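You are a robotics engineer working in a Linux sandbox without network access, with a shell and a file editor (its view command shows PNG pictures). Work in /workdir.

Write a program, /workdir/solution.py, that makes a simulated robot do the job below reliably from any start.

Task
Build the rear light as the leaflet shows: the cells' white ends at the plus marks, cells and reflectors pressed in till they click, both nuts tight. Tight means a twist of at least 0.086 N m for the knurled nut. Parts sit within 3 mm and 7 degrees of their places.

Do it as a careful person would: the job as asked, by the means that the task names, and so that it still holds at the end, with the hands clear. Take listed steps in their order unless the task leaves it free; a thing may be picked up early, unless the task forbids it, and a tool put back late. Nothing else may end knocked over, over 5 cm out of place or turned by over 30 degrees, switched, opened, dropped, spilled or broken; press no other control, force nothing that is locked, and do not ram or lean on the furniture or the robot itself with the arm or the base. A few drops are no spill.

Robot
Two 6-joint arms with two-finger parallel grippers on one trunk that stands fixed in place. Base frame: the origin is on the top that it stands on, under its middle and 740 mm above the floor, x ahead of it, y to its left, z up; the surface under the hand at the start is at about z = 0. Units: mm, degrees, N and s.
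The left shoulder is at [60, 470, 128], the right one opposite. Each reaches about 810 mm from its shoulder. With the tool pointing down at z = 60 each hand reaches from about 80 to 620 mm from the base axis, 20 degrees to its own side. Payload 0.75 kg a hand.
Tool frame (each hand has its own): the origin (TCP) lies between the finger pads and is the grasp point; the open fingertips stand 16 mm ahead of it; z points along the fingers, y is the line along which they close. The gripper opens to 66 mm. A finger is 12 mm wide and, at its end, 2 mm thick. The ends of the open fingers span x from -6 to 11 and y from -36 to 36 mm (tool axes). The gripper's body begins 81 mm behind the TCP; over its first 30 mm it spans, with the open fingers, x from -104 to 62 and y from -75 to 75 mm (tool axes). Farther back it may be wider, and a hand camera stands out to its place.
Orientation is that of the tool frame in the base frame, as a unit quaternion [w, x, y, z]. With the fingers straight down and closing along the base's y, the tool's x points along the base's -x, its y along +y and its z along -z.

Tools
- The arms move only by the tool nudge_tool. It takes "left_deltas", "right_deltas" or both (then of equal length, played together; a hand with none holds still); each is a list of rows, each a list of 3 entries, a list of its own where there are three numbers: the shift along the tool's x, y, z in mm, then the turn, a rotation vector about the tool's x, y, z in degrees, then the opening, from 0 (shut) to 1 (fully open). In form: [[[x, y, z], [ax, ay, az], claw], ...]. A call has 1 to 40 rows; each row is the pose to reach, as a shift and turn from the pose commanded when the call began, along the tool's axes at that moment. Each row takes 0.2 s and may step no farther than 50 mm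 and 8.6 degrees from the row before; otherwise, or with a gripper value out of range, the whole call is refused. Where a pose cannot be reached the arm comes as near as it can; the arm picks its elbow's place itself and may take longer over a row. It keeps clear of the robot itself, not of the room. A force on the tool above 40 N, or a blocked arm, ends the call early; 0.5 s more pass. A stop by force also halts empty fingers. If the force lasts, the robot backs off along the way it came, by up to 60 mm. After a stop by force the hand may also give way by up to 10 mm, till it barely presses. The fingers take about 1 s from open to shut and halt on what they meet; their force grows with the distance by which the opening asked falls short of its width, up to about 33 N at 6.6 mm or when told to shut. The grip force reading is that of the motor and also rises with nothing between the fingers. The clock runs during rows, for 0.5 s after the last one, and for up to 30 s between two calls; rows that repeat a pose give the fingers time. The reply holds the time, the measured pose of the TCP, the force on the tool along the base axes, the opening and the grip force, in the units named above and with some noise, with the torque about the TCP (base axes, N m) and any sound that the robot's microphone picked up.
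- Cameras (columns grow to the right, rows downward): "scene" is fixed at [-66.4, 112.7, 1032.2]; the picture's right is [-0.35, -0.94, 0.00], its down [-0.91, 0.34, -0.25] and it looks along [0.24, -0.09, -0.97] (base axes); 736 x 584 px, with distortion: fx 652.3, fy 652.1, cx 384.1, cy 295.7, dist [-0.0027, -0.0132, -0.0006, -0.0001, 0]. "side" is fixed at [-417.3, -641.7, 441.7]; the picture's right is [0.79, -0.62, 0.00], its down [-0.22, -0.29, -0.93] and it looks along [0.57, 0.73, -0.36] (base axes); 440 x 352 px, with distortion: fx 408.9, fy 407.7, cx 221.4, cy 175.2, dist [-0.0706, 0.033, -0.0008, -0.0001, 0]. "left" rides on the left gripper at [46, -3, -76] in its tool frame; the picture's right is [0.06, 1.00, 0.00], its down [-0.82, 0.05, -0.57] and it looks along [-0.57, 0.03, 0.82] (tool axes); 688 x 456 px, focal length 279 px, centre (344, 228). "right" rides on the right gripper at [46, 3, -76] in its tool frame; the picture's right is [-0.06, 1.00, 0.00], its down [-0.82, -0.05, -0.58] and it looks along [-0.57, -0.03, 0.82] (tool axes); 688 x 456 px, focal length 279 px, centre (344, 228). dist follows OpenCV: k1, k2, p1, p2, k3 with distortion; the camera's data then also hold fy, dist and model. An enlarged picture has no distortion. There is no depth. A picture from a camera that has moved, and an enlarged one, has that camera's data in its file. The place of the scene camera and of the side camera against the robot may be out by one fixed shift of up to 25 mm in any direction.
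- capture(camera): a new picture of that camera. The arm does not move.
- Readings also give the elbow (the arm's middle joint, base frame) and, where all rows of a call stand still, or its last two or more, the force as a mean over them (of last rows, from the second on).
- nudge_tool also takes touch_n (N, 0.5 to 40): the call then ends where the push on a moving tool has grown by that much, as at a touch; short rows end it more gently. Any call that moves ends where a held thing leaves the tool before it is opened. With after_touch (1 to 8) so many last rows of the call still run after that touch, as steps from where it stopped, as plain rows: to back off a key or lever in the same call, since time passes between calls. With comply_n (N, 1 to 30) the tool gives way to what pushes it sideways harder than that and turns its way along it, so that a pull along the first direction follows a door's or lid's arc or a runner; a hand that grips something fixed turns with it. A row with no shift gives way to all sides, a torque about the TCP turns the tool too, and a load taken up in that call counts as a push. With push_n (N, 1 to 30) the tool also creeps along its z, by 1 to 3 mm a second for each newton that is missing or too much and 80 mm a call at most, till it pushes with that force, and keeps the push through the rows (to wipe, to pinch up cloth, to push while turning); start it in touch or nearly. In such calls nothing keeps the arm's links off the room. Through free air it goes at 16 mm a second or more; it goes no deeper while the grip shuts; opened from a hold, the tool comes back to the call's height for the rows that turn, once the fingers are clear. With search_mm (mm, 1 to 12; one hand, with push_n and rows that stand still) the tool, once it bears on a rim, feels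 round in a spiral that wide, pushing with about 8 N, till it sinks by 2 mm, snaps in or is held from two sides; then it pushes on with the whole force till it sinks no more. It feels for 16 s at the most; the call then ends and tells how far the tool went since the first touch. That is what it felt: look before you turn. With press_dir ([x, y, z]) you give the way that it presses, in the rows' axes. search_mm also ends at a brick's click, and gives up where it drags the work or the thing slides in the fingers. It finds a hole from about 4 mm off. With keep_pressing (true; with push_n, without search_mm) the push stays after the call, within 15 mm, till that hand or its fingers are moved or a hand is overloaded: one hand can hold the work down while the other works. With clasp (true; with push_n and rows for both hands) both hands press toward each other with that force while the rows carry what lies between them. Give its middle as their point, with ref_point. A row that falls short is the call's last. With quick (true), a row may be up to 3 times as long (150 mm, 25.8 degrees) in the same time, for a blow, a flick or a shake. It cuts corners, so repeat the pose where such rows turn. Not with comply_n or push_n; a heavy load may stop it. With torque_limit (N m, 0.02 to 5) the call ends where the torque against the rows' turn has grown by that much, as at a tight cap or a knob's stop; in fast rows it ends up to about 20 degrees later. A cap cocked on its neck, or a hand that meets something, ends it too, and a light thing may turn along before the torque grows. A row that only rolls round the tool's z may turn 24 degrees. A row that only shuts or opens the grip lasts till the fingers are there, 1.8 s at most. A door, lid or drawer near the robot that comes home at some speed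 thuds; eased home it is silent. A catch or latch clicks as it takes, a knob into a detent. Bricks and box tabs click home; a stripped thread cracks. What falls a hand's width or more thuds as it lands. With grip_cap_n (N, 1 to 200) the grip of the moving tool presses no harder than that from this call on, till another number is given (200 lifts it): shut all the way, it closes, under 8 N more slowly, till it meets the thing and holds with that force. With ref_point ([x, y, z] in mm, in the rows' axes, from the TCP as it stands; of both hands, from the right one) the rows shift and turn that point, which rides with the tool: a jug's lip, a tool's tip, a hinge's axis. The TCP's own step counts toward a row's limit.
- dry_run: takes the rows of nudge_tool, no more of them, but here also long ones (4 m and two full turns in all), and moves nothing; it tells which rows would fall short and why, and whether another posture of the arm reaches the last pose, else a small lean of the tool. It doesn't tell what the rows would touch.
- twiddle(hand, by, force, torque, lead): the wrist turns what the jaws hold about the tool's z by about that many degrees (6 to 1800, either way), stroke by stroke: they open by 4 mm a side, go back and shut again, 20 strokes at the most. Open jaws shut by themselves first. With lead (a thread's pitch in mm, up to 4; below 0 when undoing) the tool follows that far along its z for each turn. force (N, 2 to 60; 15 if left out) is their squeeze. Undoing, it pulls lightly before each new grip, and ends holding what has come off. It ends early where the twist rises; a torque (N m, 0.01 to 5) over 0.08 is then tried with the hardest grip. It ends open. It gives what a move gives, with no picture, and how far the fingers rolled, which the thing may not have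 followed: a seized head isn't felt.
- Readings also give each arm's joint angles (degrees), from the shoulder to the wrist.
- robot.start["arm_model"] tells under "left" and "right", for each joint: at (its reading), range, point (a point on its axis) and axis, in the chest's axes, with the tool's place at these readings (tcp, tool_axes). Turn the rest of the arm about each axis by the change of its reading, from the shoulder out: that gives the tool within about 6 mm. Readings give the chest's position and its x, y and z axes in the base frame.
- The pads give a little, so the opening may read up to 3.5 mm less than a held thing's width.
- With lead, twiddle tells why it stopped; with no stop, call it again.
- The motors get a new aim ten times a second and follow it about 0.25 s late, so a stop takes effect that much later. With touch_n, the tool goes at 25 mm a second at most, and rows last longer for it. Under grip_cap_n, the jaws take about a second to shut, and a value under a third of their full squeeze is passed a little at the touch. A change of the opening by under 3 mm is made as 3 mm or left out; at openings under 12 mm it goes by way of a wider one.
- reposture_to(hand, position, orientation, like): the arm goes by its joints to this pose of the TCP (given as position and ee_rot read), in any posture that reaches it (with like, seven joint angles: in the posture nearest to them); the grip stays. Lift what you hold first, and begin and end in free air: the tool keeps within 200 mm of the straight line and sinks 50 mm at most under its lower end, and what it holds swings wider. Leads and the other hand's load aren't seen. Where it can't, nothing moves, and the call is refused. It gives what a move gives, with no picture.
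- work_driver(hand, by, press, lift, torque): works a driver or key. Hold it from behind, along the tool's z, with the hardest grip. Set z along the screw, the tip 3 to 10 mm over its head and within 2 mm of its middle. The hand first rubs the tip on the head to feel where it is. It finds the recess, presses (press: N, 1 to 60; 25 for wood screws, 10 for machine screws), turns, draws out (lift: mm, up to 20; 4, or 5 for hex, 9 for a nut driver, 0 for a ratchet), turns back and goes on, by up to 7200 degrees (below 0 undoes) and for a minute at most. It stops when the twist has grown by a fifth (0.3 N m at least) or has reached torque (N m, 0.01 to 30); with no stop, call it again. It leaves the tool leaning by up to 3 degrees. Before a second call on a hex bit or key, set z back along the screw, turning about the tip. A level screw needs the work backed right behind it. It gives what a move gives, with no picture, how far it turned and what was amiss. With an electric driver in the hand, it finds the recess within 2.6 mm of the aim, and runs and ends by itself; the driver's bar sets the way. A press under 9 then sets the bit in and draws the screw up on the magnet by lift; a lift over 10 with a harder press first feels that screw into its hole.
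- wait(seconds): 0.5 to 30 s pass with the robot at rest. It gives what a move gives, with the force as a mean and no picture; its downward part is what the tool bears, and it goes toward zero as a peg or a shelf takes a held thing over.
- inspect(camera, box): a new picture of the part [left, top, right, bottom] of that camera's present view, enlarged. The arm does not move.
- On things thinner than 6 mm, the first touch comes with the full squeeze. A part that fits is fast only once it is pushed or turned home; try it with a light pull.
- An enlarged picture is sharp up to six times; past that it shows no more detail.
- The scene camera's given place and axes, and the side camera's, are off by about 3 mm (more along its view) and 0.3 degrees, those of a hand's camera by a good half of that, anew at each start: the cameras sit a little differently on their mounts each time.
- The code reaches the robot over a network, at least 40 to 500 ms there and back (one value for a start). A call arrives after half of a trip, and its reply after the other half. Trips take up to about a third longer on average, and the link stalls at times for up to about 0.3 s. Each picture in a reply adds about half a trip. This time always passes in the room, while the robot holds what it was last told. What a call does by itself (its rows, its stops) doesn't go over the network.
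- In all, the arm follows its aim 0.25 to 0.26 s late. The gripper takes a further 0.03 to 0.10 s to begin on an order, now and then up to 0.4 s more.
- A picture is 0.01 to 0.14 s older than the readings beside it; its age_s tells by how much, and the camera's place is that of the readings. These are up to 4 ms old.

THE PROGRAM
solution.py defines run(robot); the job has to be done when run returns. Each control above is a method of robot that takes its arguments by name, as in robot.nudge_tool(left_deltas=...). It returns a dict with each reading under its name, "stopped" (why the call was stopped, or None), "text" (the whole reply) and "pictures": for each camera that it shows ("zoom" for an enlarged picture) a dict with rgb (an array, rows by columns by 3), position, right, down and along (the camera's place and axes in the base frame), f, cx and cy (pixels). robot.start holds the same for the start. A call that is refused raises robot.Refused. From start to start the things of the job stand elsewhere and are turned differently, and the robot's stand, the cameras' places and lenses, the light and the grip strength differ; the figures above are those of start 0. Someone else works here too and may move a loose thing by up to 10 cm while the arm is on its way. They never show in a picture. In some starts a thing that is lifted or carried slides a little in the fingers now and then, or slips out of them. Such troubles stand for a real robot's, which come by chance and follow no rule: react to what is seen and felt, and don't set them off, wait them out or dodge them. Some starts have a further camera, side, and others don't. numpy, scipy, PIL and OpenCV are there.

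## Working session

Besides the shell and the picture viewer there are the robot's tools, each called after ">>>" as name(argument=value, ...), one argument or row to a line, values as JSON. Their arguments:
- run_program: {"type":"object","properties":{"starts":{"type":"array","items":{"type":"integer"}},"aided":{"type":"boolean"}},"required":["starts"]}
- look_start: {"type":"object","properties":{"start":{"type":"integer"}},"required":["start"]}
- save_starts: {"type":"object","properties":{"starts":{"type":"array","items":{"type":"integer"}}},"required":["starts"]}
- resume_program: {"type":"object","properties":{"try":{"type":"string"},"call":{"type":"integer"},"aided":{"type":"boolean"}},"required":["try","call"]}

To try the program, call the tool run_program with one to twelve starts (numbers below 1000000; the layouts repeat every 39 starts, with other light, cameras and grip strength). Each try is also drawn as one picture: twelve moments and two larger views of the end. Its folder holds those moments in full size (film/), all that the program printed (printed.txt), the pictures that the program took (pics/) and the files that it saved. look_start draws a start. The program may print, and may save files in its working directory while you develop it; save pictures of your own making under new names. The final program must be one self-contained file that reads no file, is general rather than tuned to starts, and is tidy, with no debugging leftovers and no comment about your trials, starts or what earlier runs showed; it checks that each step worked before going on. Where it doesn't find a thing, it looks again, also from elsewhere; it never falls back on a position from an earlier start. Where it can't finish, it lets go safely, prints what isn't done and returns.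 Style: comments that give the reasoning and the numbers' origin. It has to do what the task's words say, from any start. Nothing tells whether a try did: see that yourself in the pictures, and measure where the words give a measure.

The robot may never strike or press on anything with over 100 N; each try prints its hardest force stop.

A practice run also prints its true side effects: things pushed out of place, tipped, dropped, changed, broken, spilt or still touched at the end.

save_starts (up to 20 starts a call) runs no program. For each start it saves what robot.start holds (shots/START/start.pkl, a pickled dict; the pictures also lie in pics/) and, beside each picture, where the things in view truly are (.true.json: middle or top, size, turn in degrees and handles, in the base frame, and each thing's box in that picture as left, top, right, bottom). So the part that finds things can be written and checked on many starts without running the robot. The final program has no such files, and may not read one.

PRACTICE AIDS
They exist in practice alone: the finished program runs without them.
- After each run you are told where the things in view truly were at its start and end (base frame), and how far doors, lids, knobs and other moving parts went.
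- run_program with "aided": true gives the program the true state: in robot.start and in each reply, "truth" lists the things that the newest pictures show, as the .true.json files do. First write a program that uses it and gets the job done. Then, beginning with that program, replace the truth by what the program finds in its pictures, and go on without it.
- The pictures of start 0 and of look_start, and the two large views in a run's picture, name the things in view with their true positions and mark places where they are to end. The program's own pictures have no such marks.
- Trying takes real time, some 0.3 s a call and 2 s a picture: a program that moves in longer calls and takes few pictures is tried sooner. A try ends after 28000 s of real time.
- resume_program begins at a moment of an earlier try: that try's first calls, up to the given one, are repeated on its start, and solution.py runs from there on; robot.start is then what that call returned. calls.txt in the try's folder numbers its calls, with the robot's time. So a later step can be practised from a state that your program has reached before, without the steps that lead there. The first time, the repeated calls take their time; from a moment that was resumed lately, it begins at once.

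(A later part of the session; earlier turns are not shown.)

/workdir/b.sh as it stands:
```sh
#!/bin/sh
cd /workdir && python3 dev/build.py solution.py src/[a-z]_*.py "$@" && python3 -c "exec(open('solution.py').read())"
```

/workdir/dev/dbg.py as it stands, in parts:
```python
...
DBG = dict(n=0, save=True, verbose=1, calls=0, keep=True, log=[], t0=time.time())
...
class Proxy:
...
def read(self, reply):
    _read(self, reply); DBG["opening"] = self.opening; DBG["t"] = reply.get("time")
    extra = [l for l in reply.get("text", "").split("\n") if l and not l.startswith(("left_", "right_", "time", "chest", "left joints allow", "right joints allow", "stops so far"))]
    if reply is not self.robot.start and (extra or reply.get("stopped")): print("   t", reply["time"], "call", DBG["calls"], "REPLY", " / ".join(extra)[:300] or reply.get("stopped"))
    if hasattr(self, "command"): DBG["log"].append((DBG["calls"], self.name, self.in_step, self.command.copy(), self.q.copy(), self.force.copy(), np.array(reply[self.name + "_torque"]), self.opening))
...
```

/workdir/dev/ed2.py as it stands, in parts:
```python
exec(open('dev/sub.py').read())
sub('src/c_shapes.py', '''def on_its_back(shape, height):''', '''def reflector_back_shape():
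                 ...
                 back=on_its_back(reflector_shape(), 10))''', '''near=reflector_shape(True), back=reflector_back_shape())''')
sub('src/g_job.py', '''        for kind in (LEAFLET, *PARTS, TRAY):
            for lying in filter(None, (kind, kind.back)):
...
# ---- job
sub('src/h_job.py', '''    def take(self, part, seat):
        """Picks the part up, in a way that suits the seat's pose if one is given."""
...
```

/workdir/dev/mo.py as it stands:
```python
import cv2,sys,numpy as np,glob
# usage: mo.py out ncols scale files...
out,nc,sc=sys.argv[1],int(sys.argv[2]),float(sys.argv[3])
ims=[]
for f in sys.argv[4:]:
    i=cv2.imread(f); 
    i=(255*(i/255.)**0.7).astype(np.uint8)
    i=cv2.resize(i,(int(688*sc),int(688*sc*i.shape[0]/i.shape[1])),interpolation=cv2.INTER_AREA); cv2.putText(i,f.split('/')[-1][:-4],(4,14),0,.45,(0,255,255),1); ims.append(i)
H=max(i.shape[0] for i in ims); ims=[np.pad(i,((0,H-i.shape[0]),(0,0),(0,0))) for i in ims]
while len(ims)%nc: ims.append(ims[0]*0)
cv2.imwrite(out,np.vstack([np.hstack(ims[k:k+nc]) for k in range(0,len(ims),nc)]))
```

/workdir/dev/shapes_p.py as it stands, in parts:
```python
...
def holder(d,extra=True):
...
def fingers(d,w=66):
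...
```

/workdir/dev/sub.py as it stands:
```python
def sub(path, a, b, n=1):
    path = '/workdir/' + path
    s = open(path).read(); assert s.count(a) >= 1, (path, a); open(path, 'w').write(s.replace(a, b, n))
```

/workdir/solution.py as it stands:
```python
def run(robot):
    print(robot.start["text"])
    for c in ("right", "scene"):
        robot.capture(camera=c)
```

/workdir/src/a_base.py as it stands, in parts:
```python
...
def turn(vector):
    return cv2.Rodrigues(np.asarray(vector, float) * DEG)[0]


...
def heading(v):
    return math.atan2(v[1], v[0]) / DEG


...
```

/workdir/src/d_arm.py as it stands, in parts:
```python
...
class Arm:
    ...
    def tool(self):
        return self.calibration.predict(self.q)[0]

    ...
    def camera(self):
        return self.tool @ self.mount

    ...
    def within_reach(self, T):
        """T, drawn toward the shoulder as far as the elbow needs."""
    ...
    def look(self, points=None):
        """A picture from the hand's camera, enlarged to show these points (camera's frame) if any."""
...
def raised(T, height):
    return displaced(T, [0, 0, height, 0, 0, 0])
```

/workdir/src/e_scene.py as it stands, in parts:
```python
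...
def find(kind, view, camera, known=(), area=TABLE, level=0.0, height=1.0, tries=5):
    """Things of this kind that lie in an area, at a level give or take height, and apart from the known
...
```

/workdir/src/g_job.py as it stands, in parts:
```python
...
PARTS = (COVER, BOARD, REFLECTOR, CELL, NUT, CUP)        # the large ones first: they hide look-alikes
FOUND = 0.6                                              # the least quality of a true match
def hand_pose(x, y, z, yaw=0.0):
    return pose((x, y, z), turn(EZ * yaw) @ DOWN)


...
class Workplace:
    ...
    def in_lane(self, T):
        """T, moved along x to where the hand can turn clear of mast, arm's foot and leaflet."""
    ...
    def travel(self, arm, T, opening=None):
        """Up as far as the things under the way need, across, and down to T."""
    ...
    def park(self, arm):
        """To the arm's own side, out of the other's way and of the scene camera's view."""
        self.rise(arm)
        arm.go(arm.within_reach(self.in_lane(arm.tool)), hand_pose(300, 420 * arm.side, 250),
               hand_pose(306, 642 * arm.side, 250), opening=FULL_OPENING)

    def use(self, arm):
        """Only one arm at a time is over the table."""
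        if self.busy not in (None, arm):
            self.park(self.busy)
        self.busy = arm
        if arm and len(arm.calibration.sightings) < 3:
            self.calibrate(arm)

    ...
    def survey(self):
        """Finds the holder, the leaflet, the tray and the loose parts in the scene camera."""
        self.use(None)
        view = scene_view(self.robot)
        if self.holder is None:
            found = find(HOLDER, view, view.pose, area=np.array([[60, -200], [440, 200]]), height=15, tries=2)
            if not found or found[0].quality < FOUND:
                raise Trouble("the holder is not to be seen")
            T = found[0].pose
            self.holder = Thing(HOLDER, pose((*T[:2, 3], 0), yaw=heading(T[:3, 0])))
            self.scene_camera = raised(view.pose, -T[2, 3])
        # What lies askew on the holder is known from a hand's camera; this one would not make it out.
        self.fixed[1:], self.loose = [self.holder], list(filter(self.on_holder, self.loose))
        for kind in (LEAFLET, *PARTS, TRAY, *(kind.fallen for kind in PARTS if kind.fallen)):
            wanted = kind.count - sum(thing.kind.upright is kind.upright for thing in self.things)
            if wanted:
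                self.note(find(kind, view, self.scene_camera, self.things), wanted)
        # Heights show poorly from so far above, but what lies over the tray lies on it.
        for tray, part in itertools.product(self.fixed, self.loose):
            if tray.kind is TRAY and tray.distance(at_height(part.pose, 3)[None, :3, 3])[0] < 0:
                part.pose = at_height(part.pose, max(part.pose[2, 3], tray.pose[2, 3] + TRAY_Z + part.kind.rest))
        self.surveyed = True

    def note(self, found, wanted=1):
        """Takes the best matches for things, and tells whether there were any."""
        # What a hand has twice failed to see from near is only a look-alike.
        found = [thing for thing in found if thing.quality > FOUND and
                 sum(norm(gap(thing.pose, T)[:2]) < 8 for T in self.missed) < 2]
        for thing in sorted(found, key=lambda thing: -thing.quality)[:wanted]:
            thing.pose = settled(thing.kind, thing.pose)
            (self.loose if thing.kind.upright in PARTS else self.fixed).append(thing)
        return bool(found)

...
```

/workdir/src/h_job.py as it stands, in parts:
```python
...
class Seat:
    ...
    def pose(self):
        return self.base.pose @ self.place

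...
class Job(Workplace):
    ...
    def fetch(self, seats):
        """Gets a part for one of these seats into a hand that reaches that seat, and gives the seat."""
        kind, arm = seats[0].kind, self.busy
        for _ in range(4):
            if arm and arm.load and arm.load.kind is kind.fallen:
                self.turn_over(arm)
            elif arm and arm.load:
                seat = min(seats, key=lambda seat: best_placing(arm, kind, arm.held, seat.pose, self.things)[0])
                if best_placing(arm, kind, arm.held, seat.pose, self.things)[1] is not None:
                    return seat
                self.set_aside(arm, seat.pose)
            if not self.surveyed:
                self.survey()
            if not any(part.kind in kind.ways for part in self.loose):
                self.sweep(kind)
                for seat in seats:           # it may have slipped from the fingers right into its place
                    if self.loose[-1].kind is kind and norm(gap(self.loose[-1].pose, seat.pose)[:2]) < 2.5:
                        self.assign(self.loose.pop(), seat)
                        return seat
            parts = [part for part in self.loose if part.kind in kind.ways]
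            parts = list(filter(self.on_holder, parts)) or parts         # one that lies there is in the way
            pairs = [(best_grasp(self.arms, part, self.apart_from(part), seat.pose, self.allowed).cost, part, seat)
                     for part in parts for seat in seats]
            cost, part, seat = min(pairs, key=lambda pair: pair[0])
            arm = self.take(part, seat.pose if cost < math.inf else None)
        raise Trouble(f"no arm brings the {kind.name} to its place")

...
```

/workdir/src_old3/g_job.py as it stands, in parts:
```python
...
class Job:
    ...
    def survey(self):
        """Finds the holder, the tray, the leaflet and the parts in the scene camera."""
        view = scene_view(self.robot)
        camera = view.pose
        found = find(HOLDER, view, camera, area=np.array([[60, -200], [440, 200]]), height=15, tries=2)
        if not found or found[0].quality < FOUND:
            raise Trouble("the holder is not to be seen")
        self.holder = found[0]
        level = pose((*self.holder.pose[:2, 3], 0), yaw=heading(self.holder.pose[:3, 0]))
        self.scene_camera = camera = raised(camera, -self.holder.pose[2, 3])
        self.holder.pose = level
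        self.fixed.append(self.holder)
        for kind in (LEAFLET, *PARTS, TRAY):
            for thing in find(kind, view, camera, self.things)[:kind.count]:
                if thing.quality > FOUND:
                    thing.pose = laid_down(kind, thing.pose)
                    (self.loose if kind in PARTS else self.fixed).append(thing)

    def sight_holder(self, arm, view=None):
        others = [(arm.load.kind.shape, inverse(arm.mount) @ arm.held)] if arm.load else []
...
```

View /workdir/dev/a.png

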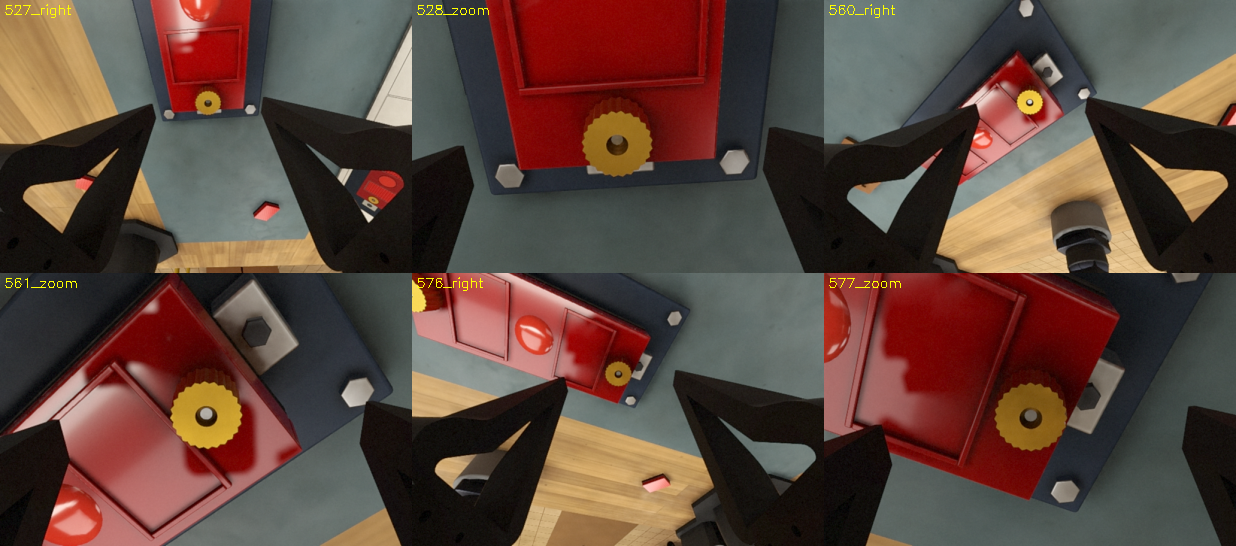

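```bash
cd /workdir && cat > dev/ed3.py <<'E'
exec(open('dev/sub.py').read())
sub('src/g_job.py', '''        """Finds the holder, the leaflet, the tray and the loose parts in the scene camera."""''',
 '''        """Finds the tray and the loose parts in the scene camera, and at first the holder and the leaflet."""''')
sub('src/g_job.py', '''            self.scene_camera = raised(view.pose, -T[2, 3])
        # What lies askew on the holder is known from a hand's camera; this one would not make it out.
        self.fixed[1:], self.loose = [self.holder], list(filter(self.on_holder, self.loose))
        for kind in (LEAFLET, *PARTS, TRAY, *(kind.fallen for kind in PARTS if kind.fallen)):
''', '''            self.fixed.append(self.holder)
            self.scene_camera = raised(view.pose, -T[2, 3])
            self.find_leaflet(view, self.scene_camera)
        self.fixed = [thing for thing in self.fixed if thing.kind is not TRAY]
        # What lies askew on the holder is known from a hand's camera; this one would not make it out.
        self.loose = list(filter(self.on_holder, self.loose))
        for kind in (*PARTS, TRAY, *(kind.fallen for kind in PARTS if kind.fallen)):
''')
sub('src/g_job.py', '''    def note(self, found, wanted=1):''', '''    def find_leaflet(self, view, camera):
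        """It stands beyond the holder. Any long pale edge looks somewhat like it, so the match has to be clear."""
        area = np.array([[self.holder.pose[0, 3] + 2 * PLATE[0], TABLE[0, 1]], TABLE[1]])
        self.note(thing for thing in find(LEAFLET, view, camera, area=area) if thing.quality > FOUND + 0.1)

    def face_leaflet(self, arm):
        """Looks for the leaflet from its front, the hand leaning so that the card's foot shows over the fingers."""
        self.use(arm)
        T = self.in_lane(hand_pose(*self.holder.pose[:2, 3] - (70, 0), 200)) @ pose(R=turn(EY * -32))
        self.travel(arm, arm.within_reach(T), FULL_OPENING)
        self.find_leaflet(arm.look(), arm.camera)

    def note(self, found, wanted=1):''')
sub('src/h_job.py', '''        self.survey()

    def build''', '''        self.survey()
        for arm in self.arms:                # the hands have to keep clear of the leaflet
            if not any(thing.kind is LEAFLET for thing in self.fixed):
                self.face_leaflet(arm)

    def build''')
E
python3 dev/ed3.py && cat > dev/x_leaf.py <<'E'
DBG["verbose"] = 0; DBG["save"] = False
def run(robot):
    job = Job(Proxy(robot))
    for arm in job.arms: job.park(arm)
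    job.survey()
    print("scene", [(t.pose[:2, 3].round().tolist(), round(heading(t.pose[:3, 0])), round(float(t.quality), 2)) for t in job.fixed if t.kind is LEAFLET], "holder", job.holder.pose[:2, 3])
    for arm in job.arms:
        job.fixed = [t for t in job.fixed if t.kind is not LEAFLET]
        job.face_leaflet(arm)
        area = np.array([[job.holder.pose[0, 3] + 110, TABLE[0, 1]], TABLE[1]])
        print(arm.name, "tool", arm.tool[:3, 3], arm.tool[:3, 2], [(t.pose[:2, 3].round().tolist(), round(heading(t.pose[:3, 0])), round(float(t.quality), 2)) for t in find(LEAFLET, arm.look(), arm.camera, area=area)[:3]])
    job.use(None)
E
./b.sh dev/dbg.py dev/x_leaf.py && python3 - <<'E'
__name__="x"
exec(open('solution.py').read())
T = hand_pose(0,0,0) @ pose(R=turn(EY*-32)); print(T[:3,2])
E
```

```text
[ 0.53  0.   -0.85]
```

>>> run_program(
  starts=[140,143,145,132,136,139,141,104],
)

```text
start 140: the program ran to its end; ended at 139 s after 49 calls; force stops 0; side effects: none; picture: runs/063_start140/film.png
truly, at the start (base frame, mm): diode board middle [413.0, 96.0, 7.0], turned 40.0 degrees; mirror cup middle [345.0, 168.0, 5.0], turned -170.0 degrees; light cover middle [353.0, -218.0, 11.0], turned 45.0 degrees; battery cell middle [571.0, 191.0, 7.0], turned -89.0 degrees; prism reflector middle [51.0, -224.0, 5.0], turned 43.0 degrees; knurled nut middle [268.0, -114.0, 6.0], turned 104.0 degrees; battery cell middle [466.0, 193.0, 7.0], turned 83.0 degrees; prism reflector middle [156.0, -321.0, 5.0], turned -65.0 degrees; knurled nut middle [183.0, -135.0, 6.0], turned 6.0 degrees; rear light leaflet middle [632.0, -78.0, 133.0], turned -95.0 degrees
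truly, at the end (base frame, mm): diode board middle [413.0, 96.0, 7.0], turned 40.0 degrees; mirror cup middle [345.0, 168.0, 5.0], turned -170.0 degrees; light cover middle [353.0, -218.0, 11.0], turned 45.0 degrees; battery cell middle [571.0, 191.0, 7.0], turned -89.0 degrees; prism reflector middle [51.0, -224.0, 5.0], turned 43.0 degrees; knurled nut middle [268.0, -114.0, 6.0], turned 104.0 degrees; battery cell middle [466.0, 193.0, 7.0], turned 83.0 degrees; prism reflector middle [156.0, -321.0, 5.0], turned -65.0 degrees; knurled nut middle [183.0, -135.0, 6.0], turned 6.0 degrees; scrap tray middle [265.0, 900.0, 15.0], turned -90.0 degrees; rusty sprocket middle [400.0, 920.0, 6.0], turned -80.0 degrees
== survey  | call 6 t 16.3 real 11
    [('holder', [314.0, 5.0, 0.0], 1.0), ('tray', [374.0, 225.0, 0.0], 0.84), ('cover', [357.0, -224.0, 0.0], 0.76), ('diode bo', [417.0, 92.0, 0.0], 0.71), ('reflecto', [158.0, -326.0, 0.0], 0.86), ('reflecto', [53.0, -228.0, 0.0], 0.86), ('cell', [471.0, 189.0, 7.0], 0.8), ('knurled ', [272.0, -119.0, 0.0], 0.87), ('knurled ', [186.0, -140.0, 0.0], 0.84), ('mirror c', [350.0, 162.0, 0.0], 0.87)]
scene [] holder [313.75   5.14]
== calibrate left | call 13 t 16.3 real 58
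left tool [243.97   5.83 199.15] [ 0.52 -0.   -0.85] [([544.0, -72.0], -5, 0.69), ([559.0, 95.0], -5, 0.59), ([477.0, -166.0], -41, 0.31)]
== calibrate right | call 31 t 85.8 real 116
right tool [242.36   5.54 203.48] [ 0.52  0.   -0.85] [([538.0, -72.0], -6, 0.63), ([554.0, 97.0], -5, 0.58), ([454.0, -187.0], -43, 0.37)]

start 143: the program ran to its end; ended at 160 s after 49 calls; force stops 0; side effects: none; picture: runs/063_start143/film.png
truly, at the start (base frame, mm): diode board middle [198.0, 196.0, 7.0], turned -90.0 degrees; mirror cup middle [382.0, 297.0, 5.0], turned -21.0 degrees; light cover middle [377.0, -330.0, 11.0], turned 67.0 degrees; battery cell middle [262.0, 231.0, 7.0], turned -166.0 degrees; prism reflector middle [37.0, -194.0, 5.0], turned -62.0 degrees; knurled nut middle [294.0, -132.0, 6.0], turned -44.0 degrees; battery cell middle [231.0, 123.0, 7.0], turned 89.0 degrees; prism reflector middle [212.0, -353.0, 5.0], turned -24.0 degrees; knurled nut middle [190.0, -156.0, 6.0], turned 8.0 degrees; rear light leaflet middle [558.0, 83.0, 133.0], turned -82.0 degrees
truly, at the end (base frame, mm): diode board middle [198.0, 196.0, 7.0], turned -90.0 degrees; mirror cup middle [382.0, 297.0, 5.0], turned -21.0 degrees; light cover middle [377.0, -330.0, 11.0], turned 67.0 degrees; battery cell middle [262.0, 231.0, 7.0], turned -166.0 degrees; prism reflector middle [37.0, -194.0, 5.0], turned -62.0 degrees; knurled nut middle [294.0, -132.0, 6.0], turned -44.0 degrees; battery cell middle [231.0, 123.0, 7.0], turned 89.0 degrees; prism reflector middle [212.0, -353.0, 5.0], turned -24.0 degrees; knurled nut middle [190.0, -156.0, 6.0], turned 8.0 degrees; scrap tray middle [265.0, 900.0, 15.0], turned -90.0 degrees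; rusty sprocket middle [400.0, 920.0, 6.0], turned -80.0 degrees
== survey  | call 6 t 18.4 real 13
    [('holder', [306.0, 8.0, 0.0], 1.0), ('tray', [365.0, 229.0, 0.0], 0.86), ('cover', [374.0, -331.0, 0.0], 0.71), ('diode bo', [193.0, 194.0, 0.0], 0.76), ('reflecto', [33.0, -198.0, 0.0], 0.83), ('reflecto', [209.0, -355.0, 0.0], 0.7), ('cell', [256.0, 229.0, 7.0], 0.7), ('cell', [225.0, 122.0, 7.0], 0.62), ('knurled ', [290.0, -133.0, 0.0], 0.89), ('knurled ', [187.0, -159.0, 0.0], 0.81), ('mirror c', [376.0, 294.0, 0.0], 0.82)]
scene [] holder [305.7    8.12]
== calibrate left | call 13 t 18.4 real 59
left tool [235.16   8.36 199.57] [ 0.52 -0.   -0.85] [([460.0, 74.0], 8, 0.73), ([436.0, 241.0], 8, 0.56), ([484.0, -92.0], 8, 0.46)]
== calibrate right | call 31 t 99.2 real 124
right tool [235.68   7.51 200.35] [ 0.53  0.   -0.85] [([461.0, 74.0], 9, 0.8), ([435.0, 242.0], 9, 0.58), ([484.0, -71.0], 9, 0.43)]

start 145: the program ran to its end; ended at 144 s after 53 calls; force stops 0; side effects: none; picture: runs/063_start145/film.png
truly, at the start (base frame, mm): diode board middle [146.0, 294.0, 7.0], turned 66.0 degrees; mirror cup middle [114.0, 154.0, 5.0], turned -79.0 degrees; light cover middle [206.0, -254.0, 11.0], turned 103.0 degrees; battery cell middle [407.0, 275.0, 7.0], turned 37.0 degrees; prism reflector middle [145.0, -65.0, 5.0], turned 81.0 degrees; knurled nut middle [86.0, 40.0, 6.0], turned -117.0 degrees; battery cell middle [291.0, 190.0, 7.0], turned 0.0 degrees; prism reflector middle [113.0, -216.0, 5.0], turned 22.0 degrees; knurled nut middle [62.0, -124.0, 6.0], turned -66.0 degrees; rear light leaflet middle [482.0, -45.0, 133.0], turned -102.0 degrees
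truly, at the end (base frame, mm): diode board middle [146.0, 294.0, 7.0], turned 66.0 degrees; mirror cup middle [114.0, 154.0, 5.0], turned -79.0 degrees; light cover middle [206.0, -254.0, 11.0], turned 103.0 degrees; battery cell middle [407.0, 275.0, 7.0], turned 37.0 degrees; prism reflector middle [145.0, -65.0, 5.0], turned 81.0 degrees; knurled nut middle [86.0, 40.0, 6.0], turned -117.0 degrees; battery cell middle [291.0, 190.0, 7.0], turned 0.0 degrees; prism reflector middle [113.0, -216.0, 5.0], turned 22.0 degrees; knurled nut middle [62.0, -124.0, 6.0], turned -66.0 degrees; carrier clip box middle [610.0, 550.0, 55.0], turned -88.0 degrees; rusty sprocket middle [300.0, 970.0, 6.0], turned -80.0 degrees; scrap tray middle [165.0, 950.0, 15.0], turned -90.0 degrees; lens wipe box middle [610.0, 425.0, 38.0], turned -94.0 degrees
== survey  | call 6 t 16.4 real 11
    [('holder', [205.0, 65.0, 0.0], 1.0), ('leaflet', [384.0, -21.0, 0.0], 0.81), ('tray', [264.0, 285.0, 0.0], 0.83), ('cover', [202.0, -249.0, 0.0], 0.76), ('diode bo', [141.0, 300.0, 0.0], 0.79), ('reflecto', [140.0, -60.0, 0.0], 0.84), ('reflecto', [108.0, -211.0, 0.0], 0.72), ('cell', [402.0, 281.0, 7.0], 0.84), ('cell', [286.0, 195.0, 7.0], 0.76), ('knurled ', [58.0, -119.0, 0.0], 0.86), ('knurled ', [81.0, 44.0, 0.0], 0.86), ('mirror c', [109.0, 159.0, 0.0], 0.88)]
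scene [([384.0, -21.0], -12, 0.81)] holder [205.25  64.97]
== calibrate left | call 16 t 16.4 real 54
left tool [169.64  65.4  199.39] [ 0.52 -0.   -0.85] [([384.0, -20.0], -12, 0.82), ([638.0, 30.0], -12, 0.68), ([354.0, -166.0], -12, 0.51)]
== calibrate right | call 34 t 86.2 real 115
right tool [170.38  65.41 196.68] [ 0.53 -0.   -0.85] [([388.0, -15.0], -11, 0.81), ([358.0, -164.0], -11, 0.51), ([422.0, 150.0], -12, 0.44)]

start 132: the program ran to its end; ended at 146 s after 51 calls; force stops 0; side effects: none; picture: runs/063_start132/film.png
truly, at the start (base frame, mm): diode board middle [-1.0, 208.0, 7.0], turned -160.0 degrees; mirror cup middle [222.0, 213.0, 5.0], turned 5.0 degrees; light cover middle [300.0, 25.0, 11.0], turned 77.0 degrees; battery cell middle [331.0, 267.0, 7.0], turned 89.0 degrees; prism reflector middle [208.0, -163.0, 5.0], turned 171.0 degrees; knurled nut middle [88.0, -78.0, 6.0], turned -56.0 degrees; battery cell middle [118.0, 210.0, 7.0], turned -23.0 degrees; prism reflector middle [105.0, -168.0, 5.0], turned -72.0 degrees; knurled nut middle [134.0, -56.0, 6.0], turned 104.0 degrees; rear light leaflet middle [491.0, 78.0, 133.0], turned -96.0 degrees; lens wipe box middle [560.0, 425.0, 38.0], turned -94.0 degrees; carrier clip box middle [560.0, 550.0, 55.0], turned -88.0 degrees
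truly, at the end (base frame, mm): diode board middle [-1.0, 208.0, 7.0], turned -160.0 degrees; mirror cup middle [222.0, 213.0, 5.0], turned 5.0 degrees; light cover middle [300.0, 25.0, 11.0], turned 77.0 degrees; battery cell middle [331.0, 267.0, 7.0], turned 89.0 degrees; prism reflector middle [208.0, -163.0, 5.0], turned 171.0 degrees; knurled nut middle [88.0, -78.0, 6.0], turned -56.0 degrees; battery cell middle [118.0, 210.0, 7.0], turned -23.0 degrees; prism reflector middle [105.0, -168.0, 5.0], turned -72.0 degrees; knurled nut middle [134.0, -56.0, 6.0], turned 104.0 degrees; carrier clip box middle [560.0, 550.0, 55.0], turned -88.0 degrees; lens wipe box middle [560.0, 425.0, 38.0], turned -94.0 degrees; rusty sprocket middle [250.0, 970.0, 6.0], turned -80.0 degrees; scrap tray middle [115.0, 950.0, 15.0], turned -90.0 degrees
== survey  | call 6 t 15.9 real 11
    [('holder', [156.0, 59.0, 0.0], 1.0), ('leaflet', [393.0, 89.0, 0.0], 0.85), ('tray', [216.0, 279.0, 0.0], 0.88), ('cover', [297.0, 24.0, 0.0], 0.8), ('diode bo', [-4.0, 208.0, 0.0], 0.77), ('reflecto', [204.0, -164.0, 0.0], 0.84), ('reflecto', [101.0, -168.0, 0.0], 0.73), ('cell', [328.0, 267.0, 7.0], 0.89), ('cell', [116.0, 210.0, 7.0], 0.76), ('knurled ', [84.0, -78.0, 0.0], 0.9), ('knurled ', [131.0, -57.0, 0.0], 0.89), ('mirror c', [219.0, 212.0, 0.0], 0.88)]
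scene [([393.0, 89.0], -6, 0.85)] holder [156.47  59.45]
== calibrate left | call 13 t 15.9 real 47
left tool [169.7   59.9  199.65] [ 0.53  0.01 -0.85] [([394.0, 82.0], -6, 0.79), ([412.0, 259.0], -6, 0.59), ([637.0, 87.0], -7, 0.53)]
== calibrate right | call 31 t 86.4 real 109
right tool [169.1   59.86 197.78] [ 0.52  0.   -0.85] [([395.0, 87.0], -6, 0.63), ([413.0, 262.0], -6, 0.54), ([379.0, -72.0], -6, 0.43)]

start 136: the program ran to its end; ended at 145 s after 52 calls; force stops 0; side effects: none; picture: runs/063_start136/film.png
truly, at the start (base frame, mm): diode board middle [111.0, 219.0, 7.0], turned 93.0 degrees; mirror cup middle [328.0, -20.0, 5.0], turned -47.0 degrees; light cover middle [342.0, -173.0, 11.0], turned -101.0 degrees; battery cell middle [474.0, 134.0, 7.0], turned -135.0 degrees; prism reflector middle [66.0, -255.0, 5.0], turned 56.0 degrees; knurled nut middle [256.0, -225.0, 6.0], turned -96.0 degrees; battery cell middle [341.0, 137.0, 13.0], turned -99.0 degrees; prism reflector middle [353.0, -351.0, 5.0], turned -26.0 degrees; knurled nut middle [45.0, -148.0, 6.0], turned -115.0 degrees; rear light leaflet middle [540.0, -125.0, 133.0], turned -87.0 degrees
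truly, at the end (base frame, mm): diode board middle [111.0, 219.0, 7.0], turned 93.0 degrees; mirror cup middle [328.0, -20.0, 5.0], turned -47.0 degrees; light cover middle [342.0, -173.0, 11.0], turned -101.0 degrees; battery cell middle [474.0, 134.0, 7.0], turned -135.0 degrees; prism reflector middle [66.0, -255.0, 5.0], turned 56.0 degrees; knurled nut middle [256.0, -225.0, 6.0], turned -96.0 degrees; battery cell middle [341.0, 137.0, 13.0], turned -99.0 degrees; prism reflector middle [353.0, -351.0, 5.0], turned -26.0 degrees; knurled nut middle [45.0, -148.0, 6.0], turned -115.0 degrees
== survey  | call 6 t 16.0 real 11
    [('holder', [258.0, -49.0, 0.0], 1.0), ('leaflet', [444.0, -141.0, 0.0], 0.81), ('tray', [319.0, 170.0, 0.0], 0.81), ('cover', [340.0, -182.0, 0.0], 0.76), ('diode bo', [110.0, 210.0, 0.0], 0.73), ('reflecto', [351.0, -360.0, 0.0], 0.84), ('cell', [342.0, 130.0, 13.0], 0.93), ('cell', [473.0, 124.0, 7.0], 0.91), ('knurled ', [254.0, -234.0, 0.0], 0.89), ('knurled ', [43.0, -157.0, 0.0], 0.86), ('mirror c', [327.0, -29.0, 0.0], 0.86)]
scene [([444.0, -141.0], 3, 0.81)] holder [258.17 -49.41]
== calibrate left | call 15 t 16.0 real 48
left tool [187.87 -49.53 201.25] [ 0.52 -0.01 -0.85] [([446.0, -138.0], 3, 0.71), ([437.0, 29.0], 3, 0.43), ([379.0, -302.0], -6, 0.25)]
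== calibrate right | call 34 t 89.1 real 111
right tool [186.92 -49.93 200.71] [ 0.52  0.   -0.85] [([446.0, -147.0], 3, 0.63), ([437.0, 33.0], 3, 0.52), ([379.0, -293.0], -5, 0.27)]

start 139: the program ran to its end; ended at 152 s after 49 calls; force stops 0; side effects: none; picture: runs/063_start139/film.png
truly, at the start (base frame, mm): diode board middle [332.0, -15.0, 7.0], turned 46.0 degrees; mirror cup middle [50.0, 131.0, 5.0], turned 1.0 degrees; light cover middle [315.0, -219.0, 11.0], turned -94.0 degrees; battery cell middle [306.0, 114.0, 7.0], turned -152.0 degrees; prism reflector middle [25.0, -241.0, 5.0], turned -10.0 degrees; knurled nut middle [144.0, -93.0, 6.0], turned -124.0 degrees; battery cell middle [345.0, 182.0, 7.0], turned 146.0 degrees; prism reflector middle [160.0, -343.0, 5.0], turned -173.0 degrees; knurled nut middle [94.0, -177.0, 6.0], turned 166.0 degrees; carrier clip box middle [610.0, 500.0, 55.0], turned -88.0 degrees; lens wipe box middle [610.0, 375.0, 38.0], turned -94.0 degrees; rear light leaflet middle [537.0, -20.0, 133.0], turned -86.0 degrees
truly, at the end (base frame, mm): diode board middle [332.0, -15.0, 7.0], turned 46.0 degrees; mirror cup middle [50.0, 131.0, 5.0], turned 1.0 degrees; light cover middle [315.0, -219.0, 11.0], turned -94.0 degrees; battery cell middle [306.0, 114.0, 7.0], turned -152.0 degrees; prism reflector middle [25.0, -241.0, 5.0], turned -10.0 degrees; knurled nut middle [144.0, -93.0, 6.0], turned -124.0 degrees; battery cell middle [345.0, 182.0, 7.0], turned 146.0 degrees; prism reflector middle [160.0, -343.0, 5.0], turned -173.0 degrees; knurled nut middle [94.0, -177.0, 6.0], turned 166.0 degrees; rusty sprocket middle [300.0, 920.0, 6.0], turned -80.0 degrees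; scrap tray middle [165.0, 900.0, 15.0], turned -90.0 degrees; carrier clip box middle [610.0, 500.0, 55.0], turned -88.0 degrees
== survey  | call 6 t 13.4 real 9
    [('holder', [222.0, 11.0, 0.0], 1.0), ('leaflet', [459.0, -25.0, 0.0], 0.82), ('tray', [282.0, 234.0, 0.0], 0.9), ('cover', [325.0, -221.0, 0.0], 0.75), ('diode bo', [345.0, -13.0, 0.0], 0.84), ('reflecto', [34.0, -243.0, 0.0], 0.92), ('reflecto', [170.0, -345.0, 0.0], 0.92), ('cell', [320.0, 117.0, 7.0], 0.76), ('cell', [360.0, 187.0, 7.0], 0.72), ('knurled ', [104.0, -178.0, 0.0], 0.9), ('knurled ', [154.0, -93.0, 0.0], 0.89)]
scene [([459.0, -25.0], 4, 0.82)] holder [221.69  11.41]
== calibrate left | call 13 t 13.4 real 65
left tool [169.12  12.48 199.9 ] [ 0.52 -0.01 -0.85] [([447.0, 147.0], 4, 0.55), ([461.0, -30.0], 4, 0.42), ([381.0, -184.0], -3, 0.28)]
== calibrate right | call 31 t 93.7 real 132
right tool [169.22  11.3  200.07] [ 0.53 -0.   -0.85] [([443.0, 148.0], 5, 0.49), ([459.0, -66.0], 4, 0.42), ([379.0, -183.0], -3, 0.29)]

start 141: the program ran to its end; ended at 157 s after 55 calls; force stops 0; side effects: none; picture: runs/063_start141/film.png
truly, at the start (base frame, mm): diode board middle [247.0, -88.0, 7.0], turned 165.0 degrees; mirror cup middle [266.0, 411.0, 5.0], turned 145.0 degrees; light cover middle [393.0, -203.0, 11.0], turned 69.0 degrees; battery cell middle [134.0, 213.0, 7.0], turned -101.0 degrees; prism reflector middle [216.0, -171.0, 5.0], turned 176.0 degrees; knurled nut middle [128.0, -68.0, 6.0], turned -72.0 degrees; battery cell middle [176.0, 143.0, 7.0], turned -100.0 degrees; prism reflector middle [195.0, -263.0, 5.0], turned 3.0 degrees; knurled nut middle [128.0, -145.0, 6.0], turned -35.0 degrees; rear light leaflet middle [527.0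, 139.0, 133.0], turned -85.0 degrees
truly, at the end (base frame, mm): diode board middle [247.0, -88.0, 7.0], turned 165.0 degrees; mirror cup middle [266.0, 411.0, 5.0], turned 145.0 degrees; light cover middle [393.0, -203.0, 11.0], turned 69.0 degrees; battery cell middle [134.0, 213.0, 7.0], turned -101.0 degrees; prism reflector middle [216.0, -171.0, 5.0], turned 176.0 degrees; knurled nut middle [128.0, -68.0, 6.0], turned -72.0 degrees; battery cell middle [176.0, 143.0, 7.0], turned -100.0 degrees; prism reflector middle [195.0, -263.0, 5.0], turned 3.0 degrees; knurled nut middle [128.0, -145.0, 6.0], turned -35.0 degrees; scrap tray middle [215.0, 950.0, 15.0], turned -90.0 degrees
== survey  | call 6 t 18.0 real 13
    [('holder', [259.0, 71.0, 0.0], 1.0), ('leaflet', [431.0, 141.0, 0.0], 0.81), ('tray', [319.0, 291.0, 0.0], 0.84), ('cover', [391.0, -192.0, 0.0], 0.84), ('diode bo', [246.0, -77.0, 0.0], 0.83), ('reflecto', [215.0, -160.0, 0.0], 0.87), ('reflecto', [194.0, -252.0, 0.0], 0.76), ('cell', [133.0, 225.0, 7.0], 0.91), ('cell', [175.0, 154.0, 7.0], 0.87), ('knurled ', [127.0, -135.0, 0.0], 0.85), ('knurled ', [127.0, -58.0, 0.0], 0.84), ('mirror c', [266.0, 423.0, 0.0], 0.88)]
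scene [([431.0, 141.0], 5, 0.81)] holder [258.9   70.71]
== calibrate left | call 16 t 18.0 real 52
left tool [188.27  71.27 200.03] [ 0.53  0.   -0.85] [([433.0, 141.0], 6, 0.73), ([447.0, -24.0], 5, 0.5), ([417.0, 312.0], 5, 0.5)]
== calibrate right | call 34 t 93.8 real 117
right tool [187.98  70.89 198.58] [ 0.52  0.   -0.85] [([430.0, 142.0], 6, 0.71), ([414.0, 314.0], 5, 0.5), ([447.0, -29.0], 5, 0.44)]

start 104: the program ran to its end; ended at 139 s after 49 calls; force stops 0; side effects: none; picture: runs/063_start104/film.png
truly, at the start (base frame, mm): diode board middle [198.0, 196.0, 7.0], turned -90.0 degrees; mirror cup middle [382.0, 297.0, 5.0], turned -21.0 degrees; light cover middle [377.0, -330.0, 11.0], turned 67.0 degrees; battery cell middle [262.0, 231.0, 7.0], turned -166.0 degrees; prism reflector middle [37.0, -194.0, 5.0], turned -62.0 degrees; knurled nut middle [294.0, -132.0, 6.0], turned -44.0 degrees; battery cell middle [231.0, 123.0, 7.0], turned 89.0 degrees; prism reflector middle [212.0, -353.0, 5.0], turned -24.0 degrees; knurled nut middle [190.0, -156.0, 6.0], turned 8.0 degrees; rear light leaflet middle [558.0, 83.0, 133.0], turned -82.0 degrees
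truly, at the end (base frame, mm): diode board middle [198.0, 196.0, 7.0], turned -90.0 degrees; mirror cup middle [382.0, 297.0, 5.0], turned -21.0 degrees; light cover middle [377.0, -330.0, 11.0], turned 67.0 degrees; battery cell middle [262.0, 231.0, 7.0], turned -166.0 degrees; prism reflector middle [37.0, -194.0, 5.0], turned -62.0 degrees; knurled nut middle [294.0, -132.0, 6.0], turned -44.0 degrees; battery cell middle [231.0, 123.0, 7.0], turned 89.0 degrees; prism reflector middle [212.0, -353.0, 5.0], turned -24.0 degrees; knurled nut middle [190.0, -156.0, 6.0], turned 8.0 degrees
== survey  | call 6 t 17.0 real 12
    [('holder', [315.0, 16.0, 0.0], 1.0), ('leaflet', [470.0, 75.0, 0.0], 0.82), ('tray', [374.0, 236.0, 0.0], 0.8), ('cover', [383.0, -323.0, 0.0], 0.79), ('diode bo', [203.0, 202.0, 0.0], 0.83), ('reflecto', [218.0, -346.0, 0.0], 0.84), ('reflecto', [42.0, -189.0, 0.0], 0.74), ('cell', [236.0, 129.0, 7.0], 0.85), ('cell', [267.0, 237.0, 7.0], 0.82), ('knurled ', [299.0, -126.0, 0.0], 0.88), ('knurled ', [195.0, -150.0, 0.0], 0.86), ('mirror c', [386.0, 302.0, 0.0], 0.75)]
scene [([470.0, 75.0], 8, 0.82)] holder [314.96  15.89]
== calibrate left | call 13 t 17.0 real 49
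left tool [244.73  15.08 197.62] [ 0.52  0.   -0.85] [([470.0, 80.0], 8, 0.77), ([445.0, 248.0], 8, 0.57), ([494.0, -85.0], 8, 0.43)]
== calibrate right | call 31 t 84.0 real 108
right tool [242.9   15.84 198.91] [ 0.53  0.   -0.85] [([468.0, 81.0], 9, 0.79), ([443.0, 249.0], 9, 0.56), ([494.0, -93.0], 9, 0.41)]
```

```bash
cd /workdir && python3 dev/mo.py dev/a.png 2 0.8 $(for s in 139 140 136 145; do ls runs/063_start$s/pics/*_left.png | sort | tail -1; done)
```

```text
(no output)
```

View /workdir/dev/a.png

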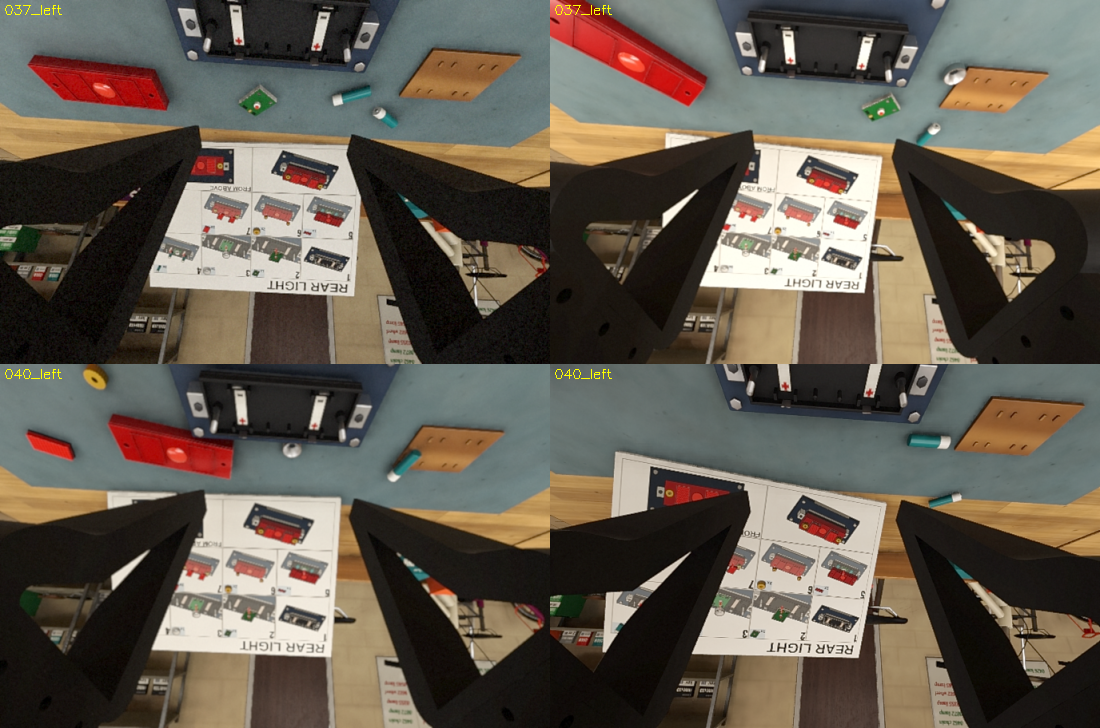

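```bash
cd /workdir && python3 - <<'E'
exec(open('dev/sub.py').read())
sub('src/g_job.py', "self.in_lane(hand_pose(*self.holder.pose[:2, 3] - (70, 0), 200)) @ pose(R=turn(EY * -32))", "self.in_lane(hand_pose(*self.holder.pose[:2, 3] - (70, 0), 260)) @ pose(R=turn(EY * -45))")
s = open('dev/x_leaf.py').read()
s = s.replace('DBG["verbose"] = 0', 'import io, contextlib\nDBG["verbose"] = 0').replace("    job.survey()", "    with contextlib.redirect_stdout(io.StringIO()): job.survey()").replace("        job.face_leaflet(arm)", "        with contextlib.redirect_stdout(io.StringIO()): job.face_leaflet(arm)")
open('dev/x_leaf.py', 'w').write(s)
E
./b.sh dev/dbg.py dev/x_leaf.py
```

```text
(no output)
```

>>> run_program(
  starts=[140,143,139,132,136],
)

```text
start 140: the program ran to its end; ended at 146 s after 51 calls; force stops 0; side effects: none; picture: runs/064_start140/film.png
truly, at the start (base frame, mm): diode board middle [413.0, 96.0, 7.0], turned 40.0 degrees; mirror cup middle [345.0, 168.0, 5.0], turned -170.0 degrees; light cover middle [353.0, -218.0, 11.0], turned 45.0 degrees; battery cell middle [571.0, 191.0, 7.0], turned -89.0 degrees; prism reflector middle [51.0, -224.0, 5.0], turned 43.0 degrees; knurled nut middle [268.0, -114.0, 6.0], turned 104.0 degrees; battery cell middle [466.0, 193.0, 7.0], turned 83.0 degrees; prism reflector middle [156.0, -321.0, 5.0], turned -65.0 degrees; knurled nut middle [183.0, -135.0, 6.0], turned 6.0 degrees; rear light leaflet middle [632.0, -78.0, 133.0], turned -95.0 degrees
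truly, at the end (base frame, mm): diode board middle [413.0, 96.0, 7.0], turned 40.0 degrees; mirror cup middle [345.0, 168.0, 5.0], turned -170.0 degrees; light cover middle [353.0, -218.0, 11.0], turned 45.0 degrees; battery cell middle [571.0, 191.0, 7.0], turned -89.0 degrees; prism reflector middle [51.0, -224.0, 5.0], turned 43.0 degrees; knurled nut middle [268.0, -114.0, 6.0], turned 104.0 degrees; battery cell middle [466.0, 193.0, 7.0], turned 83.0 degrees; prism reflector middle [156.0, -321.0, 5.0], turned -65.0 degrees; knurled nut middle [183.0, -135.0, 6.0], turned 6.0 degrees; scrap tray middle [265.0, 900.0, 15.0], turned -90.0 degrees; rusty sprocket middle [400.0, 920.0, 6.0], turned -80.0 degrees
scene [] holder [313.75   5.14]
left tool [244.05   5.62 260.86] [ 0.71  0.   -0.71] [([544.0, -73.0], -5, 0.85), ([559.0, 95.0], -5, 0.51), ([531.0, -223.0], -5, 0.43)]
right tool [241.99   5.39 259.06] [ 0.7  -0.   -0.71] [([540.0, -73.0], -5, 0.8), ([555.0, 98.0], -5, 0.53), ([528.0, -222.0], -5, 0.43)]

start 143: the program ran to its end; ended at 161 s after 49 calls; force stops 0; side effects: none; picture: runs/064_start143/film.png
truly, at the start (base frame, mm): diode board middle [198.0, 196.0, 7.0], turned -90.0 degrees; mirror cup middle [382.0, 297.0, 5.0], turned -21.0 degrees; light cover middle [377.0, -330.0, 11.0], turned 67.0 degrees; battery cell middle [262.0, 231.0, 7.0], turned -166.0 degrees; prism reflector middle [37.0, -194.0, 5.0], turned -62.0 degrees; knurled nut middle [294.0, -132.0, 6.0], turned -44.0 degrees; battery cell middle [231.0, 123.0, 7.0], turned 89.0 degrees; prism reflector middle [212.0, -353.0, 5.0], turned -24.0 degrees; knurled nut middle [190.0, -156.0, 6.0], turned 8.0 degrees; rear light leaflet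 middle [558.0, 83.0, 133.0], turned -82.0 degrees
truly, at the end (base frame, mm): diode board middle [198.0, 196.0, 7.0], turned -90.0 degrees; mirror cup middle [382.0, 297.0, 5.0], turned -21.0 degrees; light cover middle [377.0, -330.0, 11.0], turned 67.0 degrees; battery cell middle [262.0, 231.0, 7.0], turned -166.0 degrees; prism reflector middle [37.0, -194.0, 5.0], turned -62.0 degrees; knurled nut middle [294.0, -132.0, 6.0], turned -44.0 degrees; battery cell middle [231.0, 123.0, 7.0], turned 89.0 degrees; prism reflector middle [212.0, -353.0, 5.0], turned -24.0 degrees; knurled nut middle [190.0, -156.0, 6.0], turned 8.0 degrees; scrap tray middle [265.0, 900.0, 15.0], turned -90.0 degrees; rusty sprocket middle [400.0, 920.0, 6.0], turned -80.0 degrees
scene [] holder [305.7    8.14]
left tool [235.24   8.77 259.63] [ 0.7  -0.   -0.72] [([460.0, 73.0], 8, 0.83), ([435.0, 240.0], 8, 0.56)]
right tool [234.95   7.61 259.5 ] [ 0.7   0.01 -0.71] [([461.0, 67.0], 8, 0.86), ([435.0, 243.0], 9, 0.58)]

start 139: the program ran to its end; ended at 155 s after 49 calls; force stops 0; side effects: none; picture: runs/064_start139/film.png
truly, at the start (base frame, mm): diode board middle [332.0, -15.0, 7.0], turned 46.0 degrees; mirror cup middle [50.0, 131.0, 5.0], turned 1.0 degrees; light cover middle [315.0, -219.0, 11.0], turned -94.0 degrees; battery cell middle [306.0, 114.0, 7.0], turned -152.0 degrees; prism reflector middle [25.0, -241.0, 5.0], turned -10.0 degrees; knurled nut middle [144.0, -93.0, 6.0], turned -124.0 degrees; battery cell middle [345.0, 182.0, 7.0], turned 146.0 degrees; prism reflector middle [160.0, -343.0, 5.0], turned -173.0 degrees; knurled nut middle [94.0, -177.0, 6.0], turned 166.0 degrees; carrier clip box middle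 [610.0, 500.0, 55.0], turned -88.0 degrees; lens wipe box middle [610.0, 375.0, 38.0], turned -94.0 degrees; rear light leaflet middle [537.0, -20.0, 133.0], turned -86.0 degrees
truly, at the end (base frame, mm): diode board middle [332.0, -15.0, 7.0], turned 46.0 degrees; mirror cup middle [50.0, 131.0, 5.0], turned 1.0 degrees; light cover middle [315.0, -219.0, 11.0], turned -94.0 degrees; battery cell middle [306.0, 114.0, 7.0], turned -152.0 degrees; prism reflector middle [25.0, -241.0, 5.0], turned -10.0 degrees; knurled nut middle [144.0, -93.0, 6.0], turned -124.0 degrees; battery cell middle [345.0, 182.0, 7.0], turned 146.0 degrees; prism reflector middle [160.0, -343.0, 5.0], turned -173.0 degrees; knurled nut middle [94.0, -177.0, 6.0], turned 166.0 degrees; rusty sprocket middle [300.0, 920.0, 6.0], turned -80.0 degrees; scrap tray middle [165.0, 900.0, 15.0], turned -90.0 degrees; carrier clip box middle [610.0, 500.0, 55.0], turned -88.0 degrees
scene [([459.0, -25.0], 4, 0.82)] holder [221.69  11.41]
left tool [169.53  11.52 260.29] [ 0.7   0.   -0.71] [([458.0, -21.0], 4, 0.89), ([446.0, 147.0], 4, 0.53), ([471.0, -171.0], 5, 0.5)]
right tool [170.67  12.1  258.63] [ 0.71 -0.   -0.71] [([456.0, -19.0], 4, 0.81), ([443.0, 150.0], 4, 0.51), ([467.0, -168.0], 4, 0.49)]

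start 132: the program ran to its end; ended at 148 s after 49 calls; force stops 0; side effects: none; picture: runs/064_start132/film.png
truly, at the start (base frame, mm): diode board middle [-1.0, 208.0, 7.0], turned -160.0 degrees; mirror cup middle [222.0, 213.0, 5.0], turned 5.0 degrees; light cover middle [300.0, 25.0, 11.0], turned 77.0 degrees; battery cell middle [331.0, 267.0, 7.0], turned 89.0 degrees; prism reflector middle [208.0, -163.0, 5.0], turned 171.0 degrees; knurled nut middle [88.0, -78.0, 6.0], turned -56.0 degrees; battery cell middle [118.0, 210.0, 7.0], turned -23.0 degrees; prism reflector middle [105.0, -168.0, 5.0], turned -72.0 degrees; knurled nut middle [134.0, -56.0, 6.0], turned 104.0 degrees; rear light leaflet middle [491.0, 78.0, 133.0], turned -96.0 degrees; lens wipe box middle [560.0, 425.0, 38.0], turned -94.0 degrees; carrier clip box middle [560.0, 550.0, 55.0], turned -88.0 degrees
truly, at the end (base frame, mm): diode board middle [-1.0, 208.0, 7.0], turned -160.0 degrees; mirror cup middle [222.0, 213.0, 5.0], turned 5.0 degrees; light cover middle [300.0, 25.0, 11.0], turned 77.0 degrees; battery cell middle [331.0, 267.0, 7.0], turned 89.0 degrees; prism reflector middle [208.0, -163.0, 5.0], turned 171.0 degrees; knurled nut middle [88.0, -78.0, 6.0], turned -56.0 degrees; battery cell middle [118.0, 210.0, 7.0], turned -23.0 degrees; prism reflector middle [105.0, -168.0, 5.0], turned -72.0 degrees; knurled nut middle [134.0, -56.0, 6.0], turned 104.0 degrees; carrier clip box middle [560.0, 550.0, 55.0], turned -88.0 degrees; lens wipe box middle [560.0, 425.0, 38.0], turned -94.0 degrees; rusty sprocket middle [250.0, 970.0, 6.0], turned -80.0 degrees; scrap tray middle [115.0, 950.0, 15.0], turned -90.0 degrees
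scene [([393.0, 89.0], -6, 0.85)] holder [156.47  59.45]
left tool [168.87  60.45 261.06] [ 0.7   0.01 -0.71] [([395.0, 92.0], -6, 0.83), ([412.0, 260.0], -6, 0.54), ([378.0, -59.0], -6, 0.44)]
right tool [169.56  58.57 259.66] [ 0.7  -0.01 -0.71] [([395.0, 94.0], -6, 0.85), ([412.0, 261.0], -6, 0.54), ([378.0, -58.0], -6, 0.44)]

start 136: the program ran to its end; ended at 148 s after 51 calls; force stops 0; side effects: none; picture: runs/064_start136/film.png
truly, at the start (base frame, mm): diode board middle [111.0, 219.0, 7.0], turned 93.0 degrees; mirror cup middle [328.0, -20.0, 5.0], turned -47.0 degrees; light cover middle [342.0, -173.0, 11.0], turned -101.0 degrees; battery cell middle [474.0, 134.0, 7.0], turned -135.0 degrees; prism reflector middle [66.0, -255.0, 5.0], turned 56.0 degrees; knurled nut middle [256.0, -225.0, 6.0], turned -96.0 degrees; battery cell middle [341.0, 137.0, 13.0], turned -99.0 degrees; prism reflector middle [353.0, -351.0, 5.0], turned -26.0 degrees; knurled nut middle [45.0, -148.0, 6.0], turned -115.0 degrees; rear light leaflet middle [540.0, -125.0, 133.0], turned -87.0 degrees
truly, at the end (base frame, mm): diode board middle [111.0, 219.0, 7.0], turned 93.0 degrees; mirror cup middle [328.0, -20.0, 5.0], turned -47.0 degrees; light cover middle [342.0, -173.0, 11.0], turned -101.0 degrees; battery cell middle [474.0, 134.0, 7.0], turned -135.0 degrees; prism reflector middle [66.0, -255.0, 5.0], turned 56.0 degrees; knurled nut middle [256.0, -225.0, 6.0], turned -96.0 degrees; battery cell middle [341.0, 137.0, 13.0], turned -99.0 degrees; prism reflector middle [353.0, -351.0, 5.0], turned -26.0 degrees; knurled nut middle [45.0, -148.0, 6.0], turned -115.0 degrees
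scene [([444.0, -141.0], 3, 0.81)] holder [258.17 -49.41]
left tool [187.6  -49.8  256.88] [ 0.7   0.   -0.71] [([447.0, -137.0], 3, 0.82), ([439.0, 30.0], 3, 0.48), ([626.0, 306.0], -2, 0.48)]
right tool [186.78 -50.24 259.49] [ 0.7   0.   -0.72] [([446.0, -134.0], 3, 0.83), ([437.0, 35.0], 3, 0.49), ([625.0, 308.0], -2, 0.48)]
```

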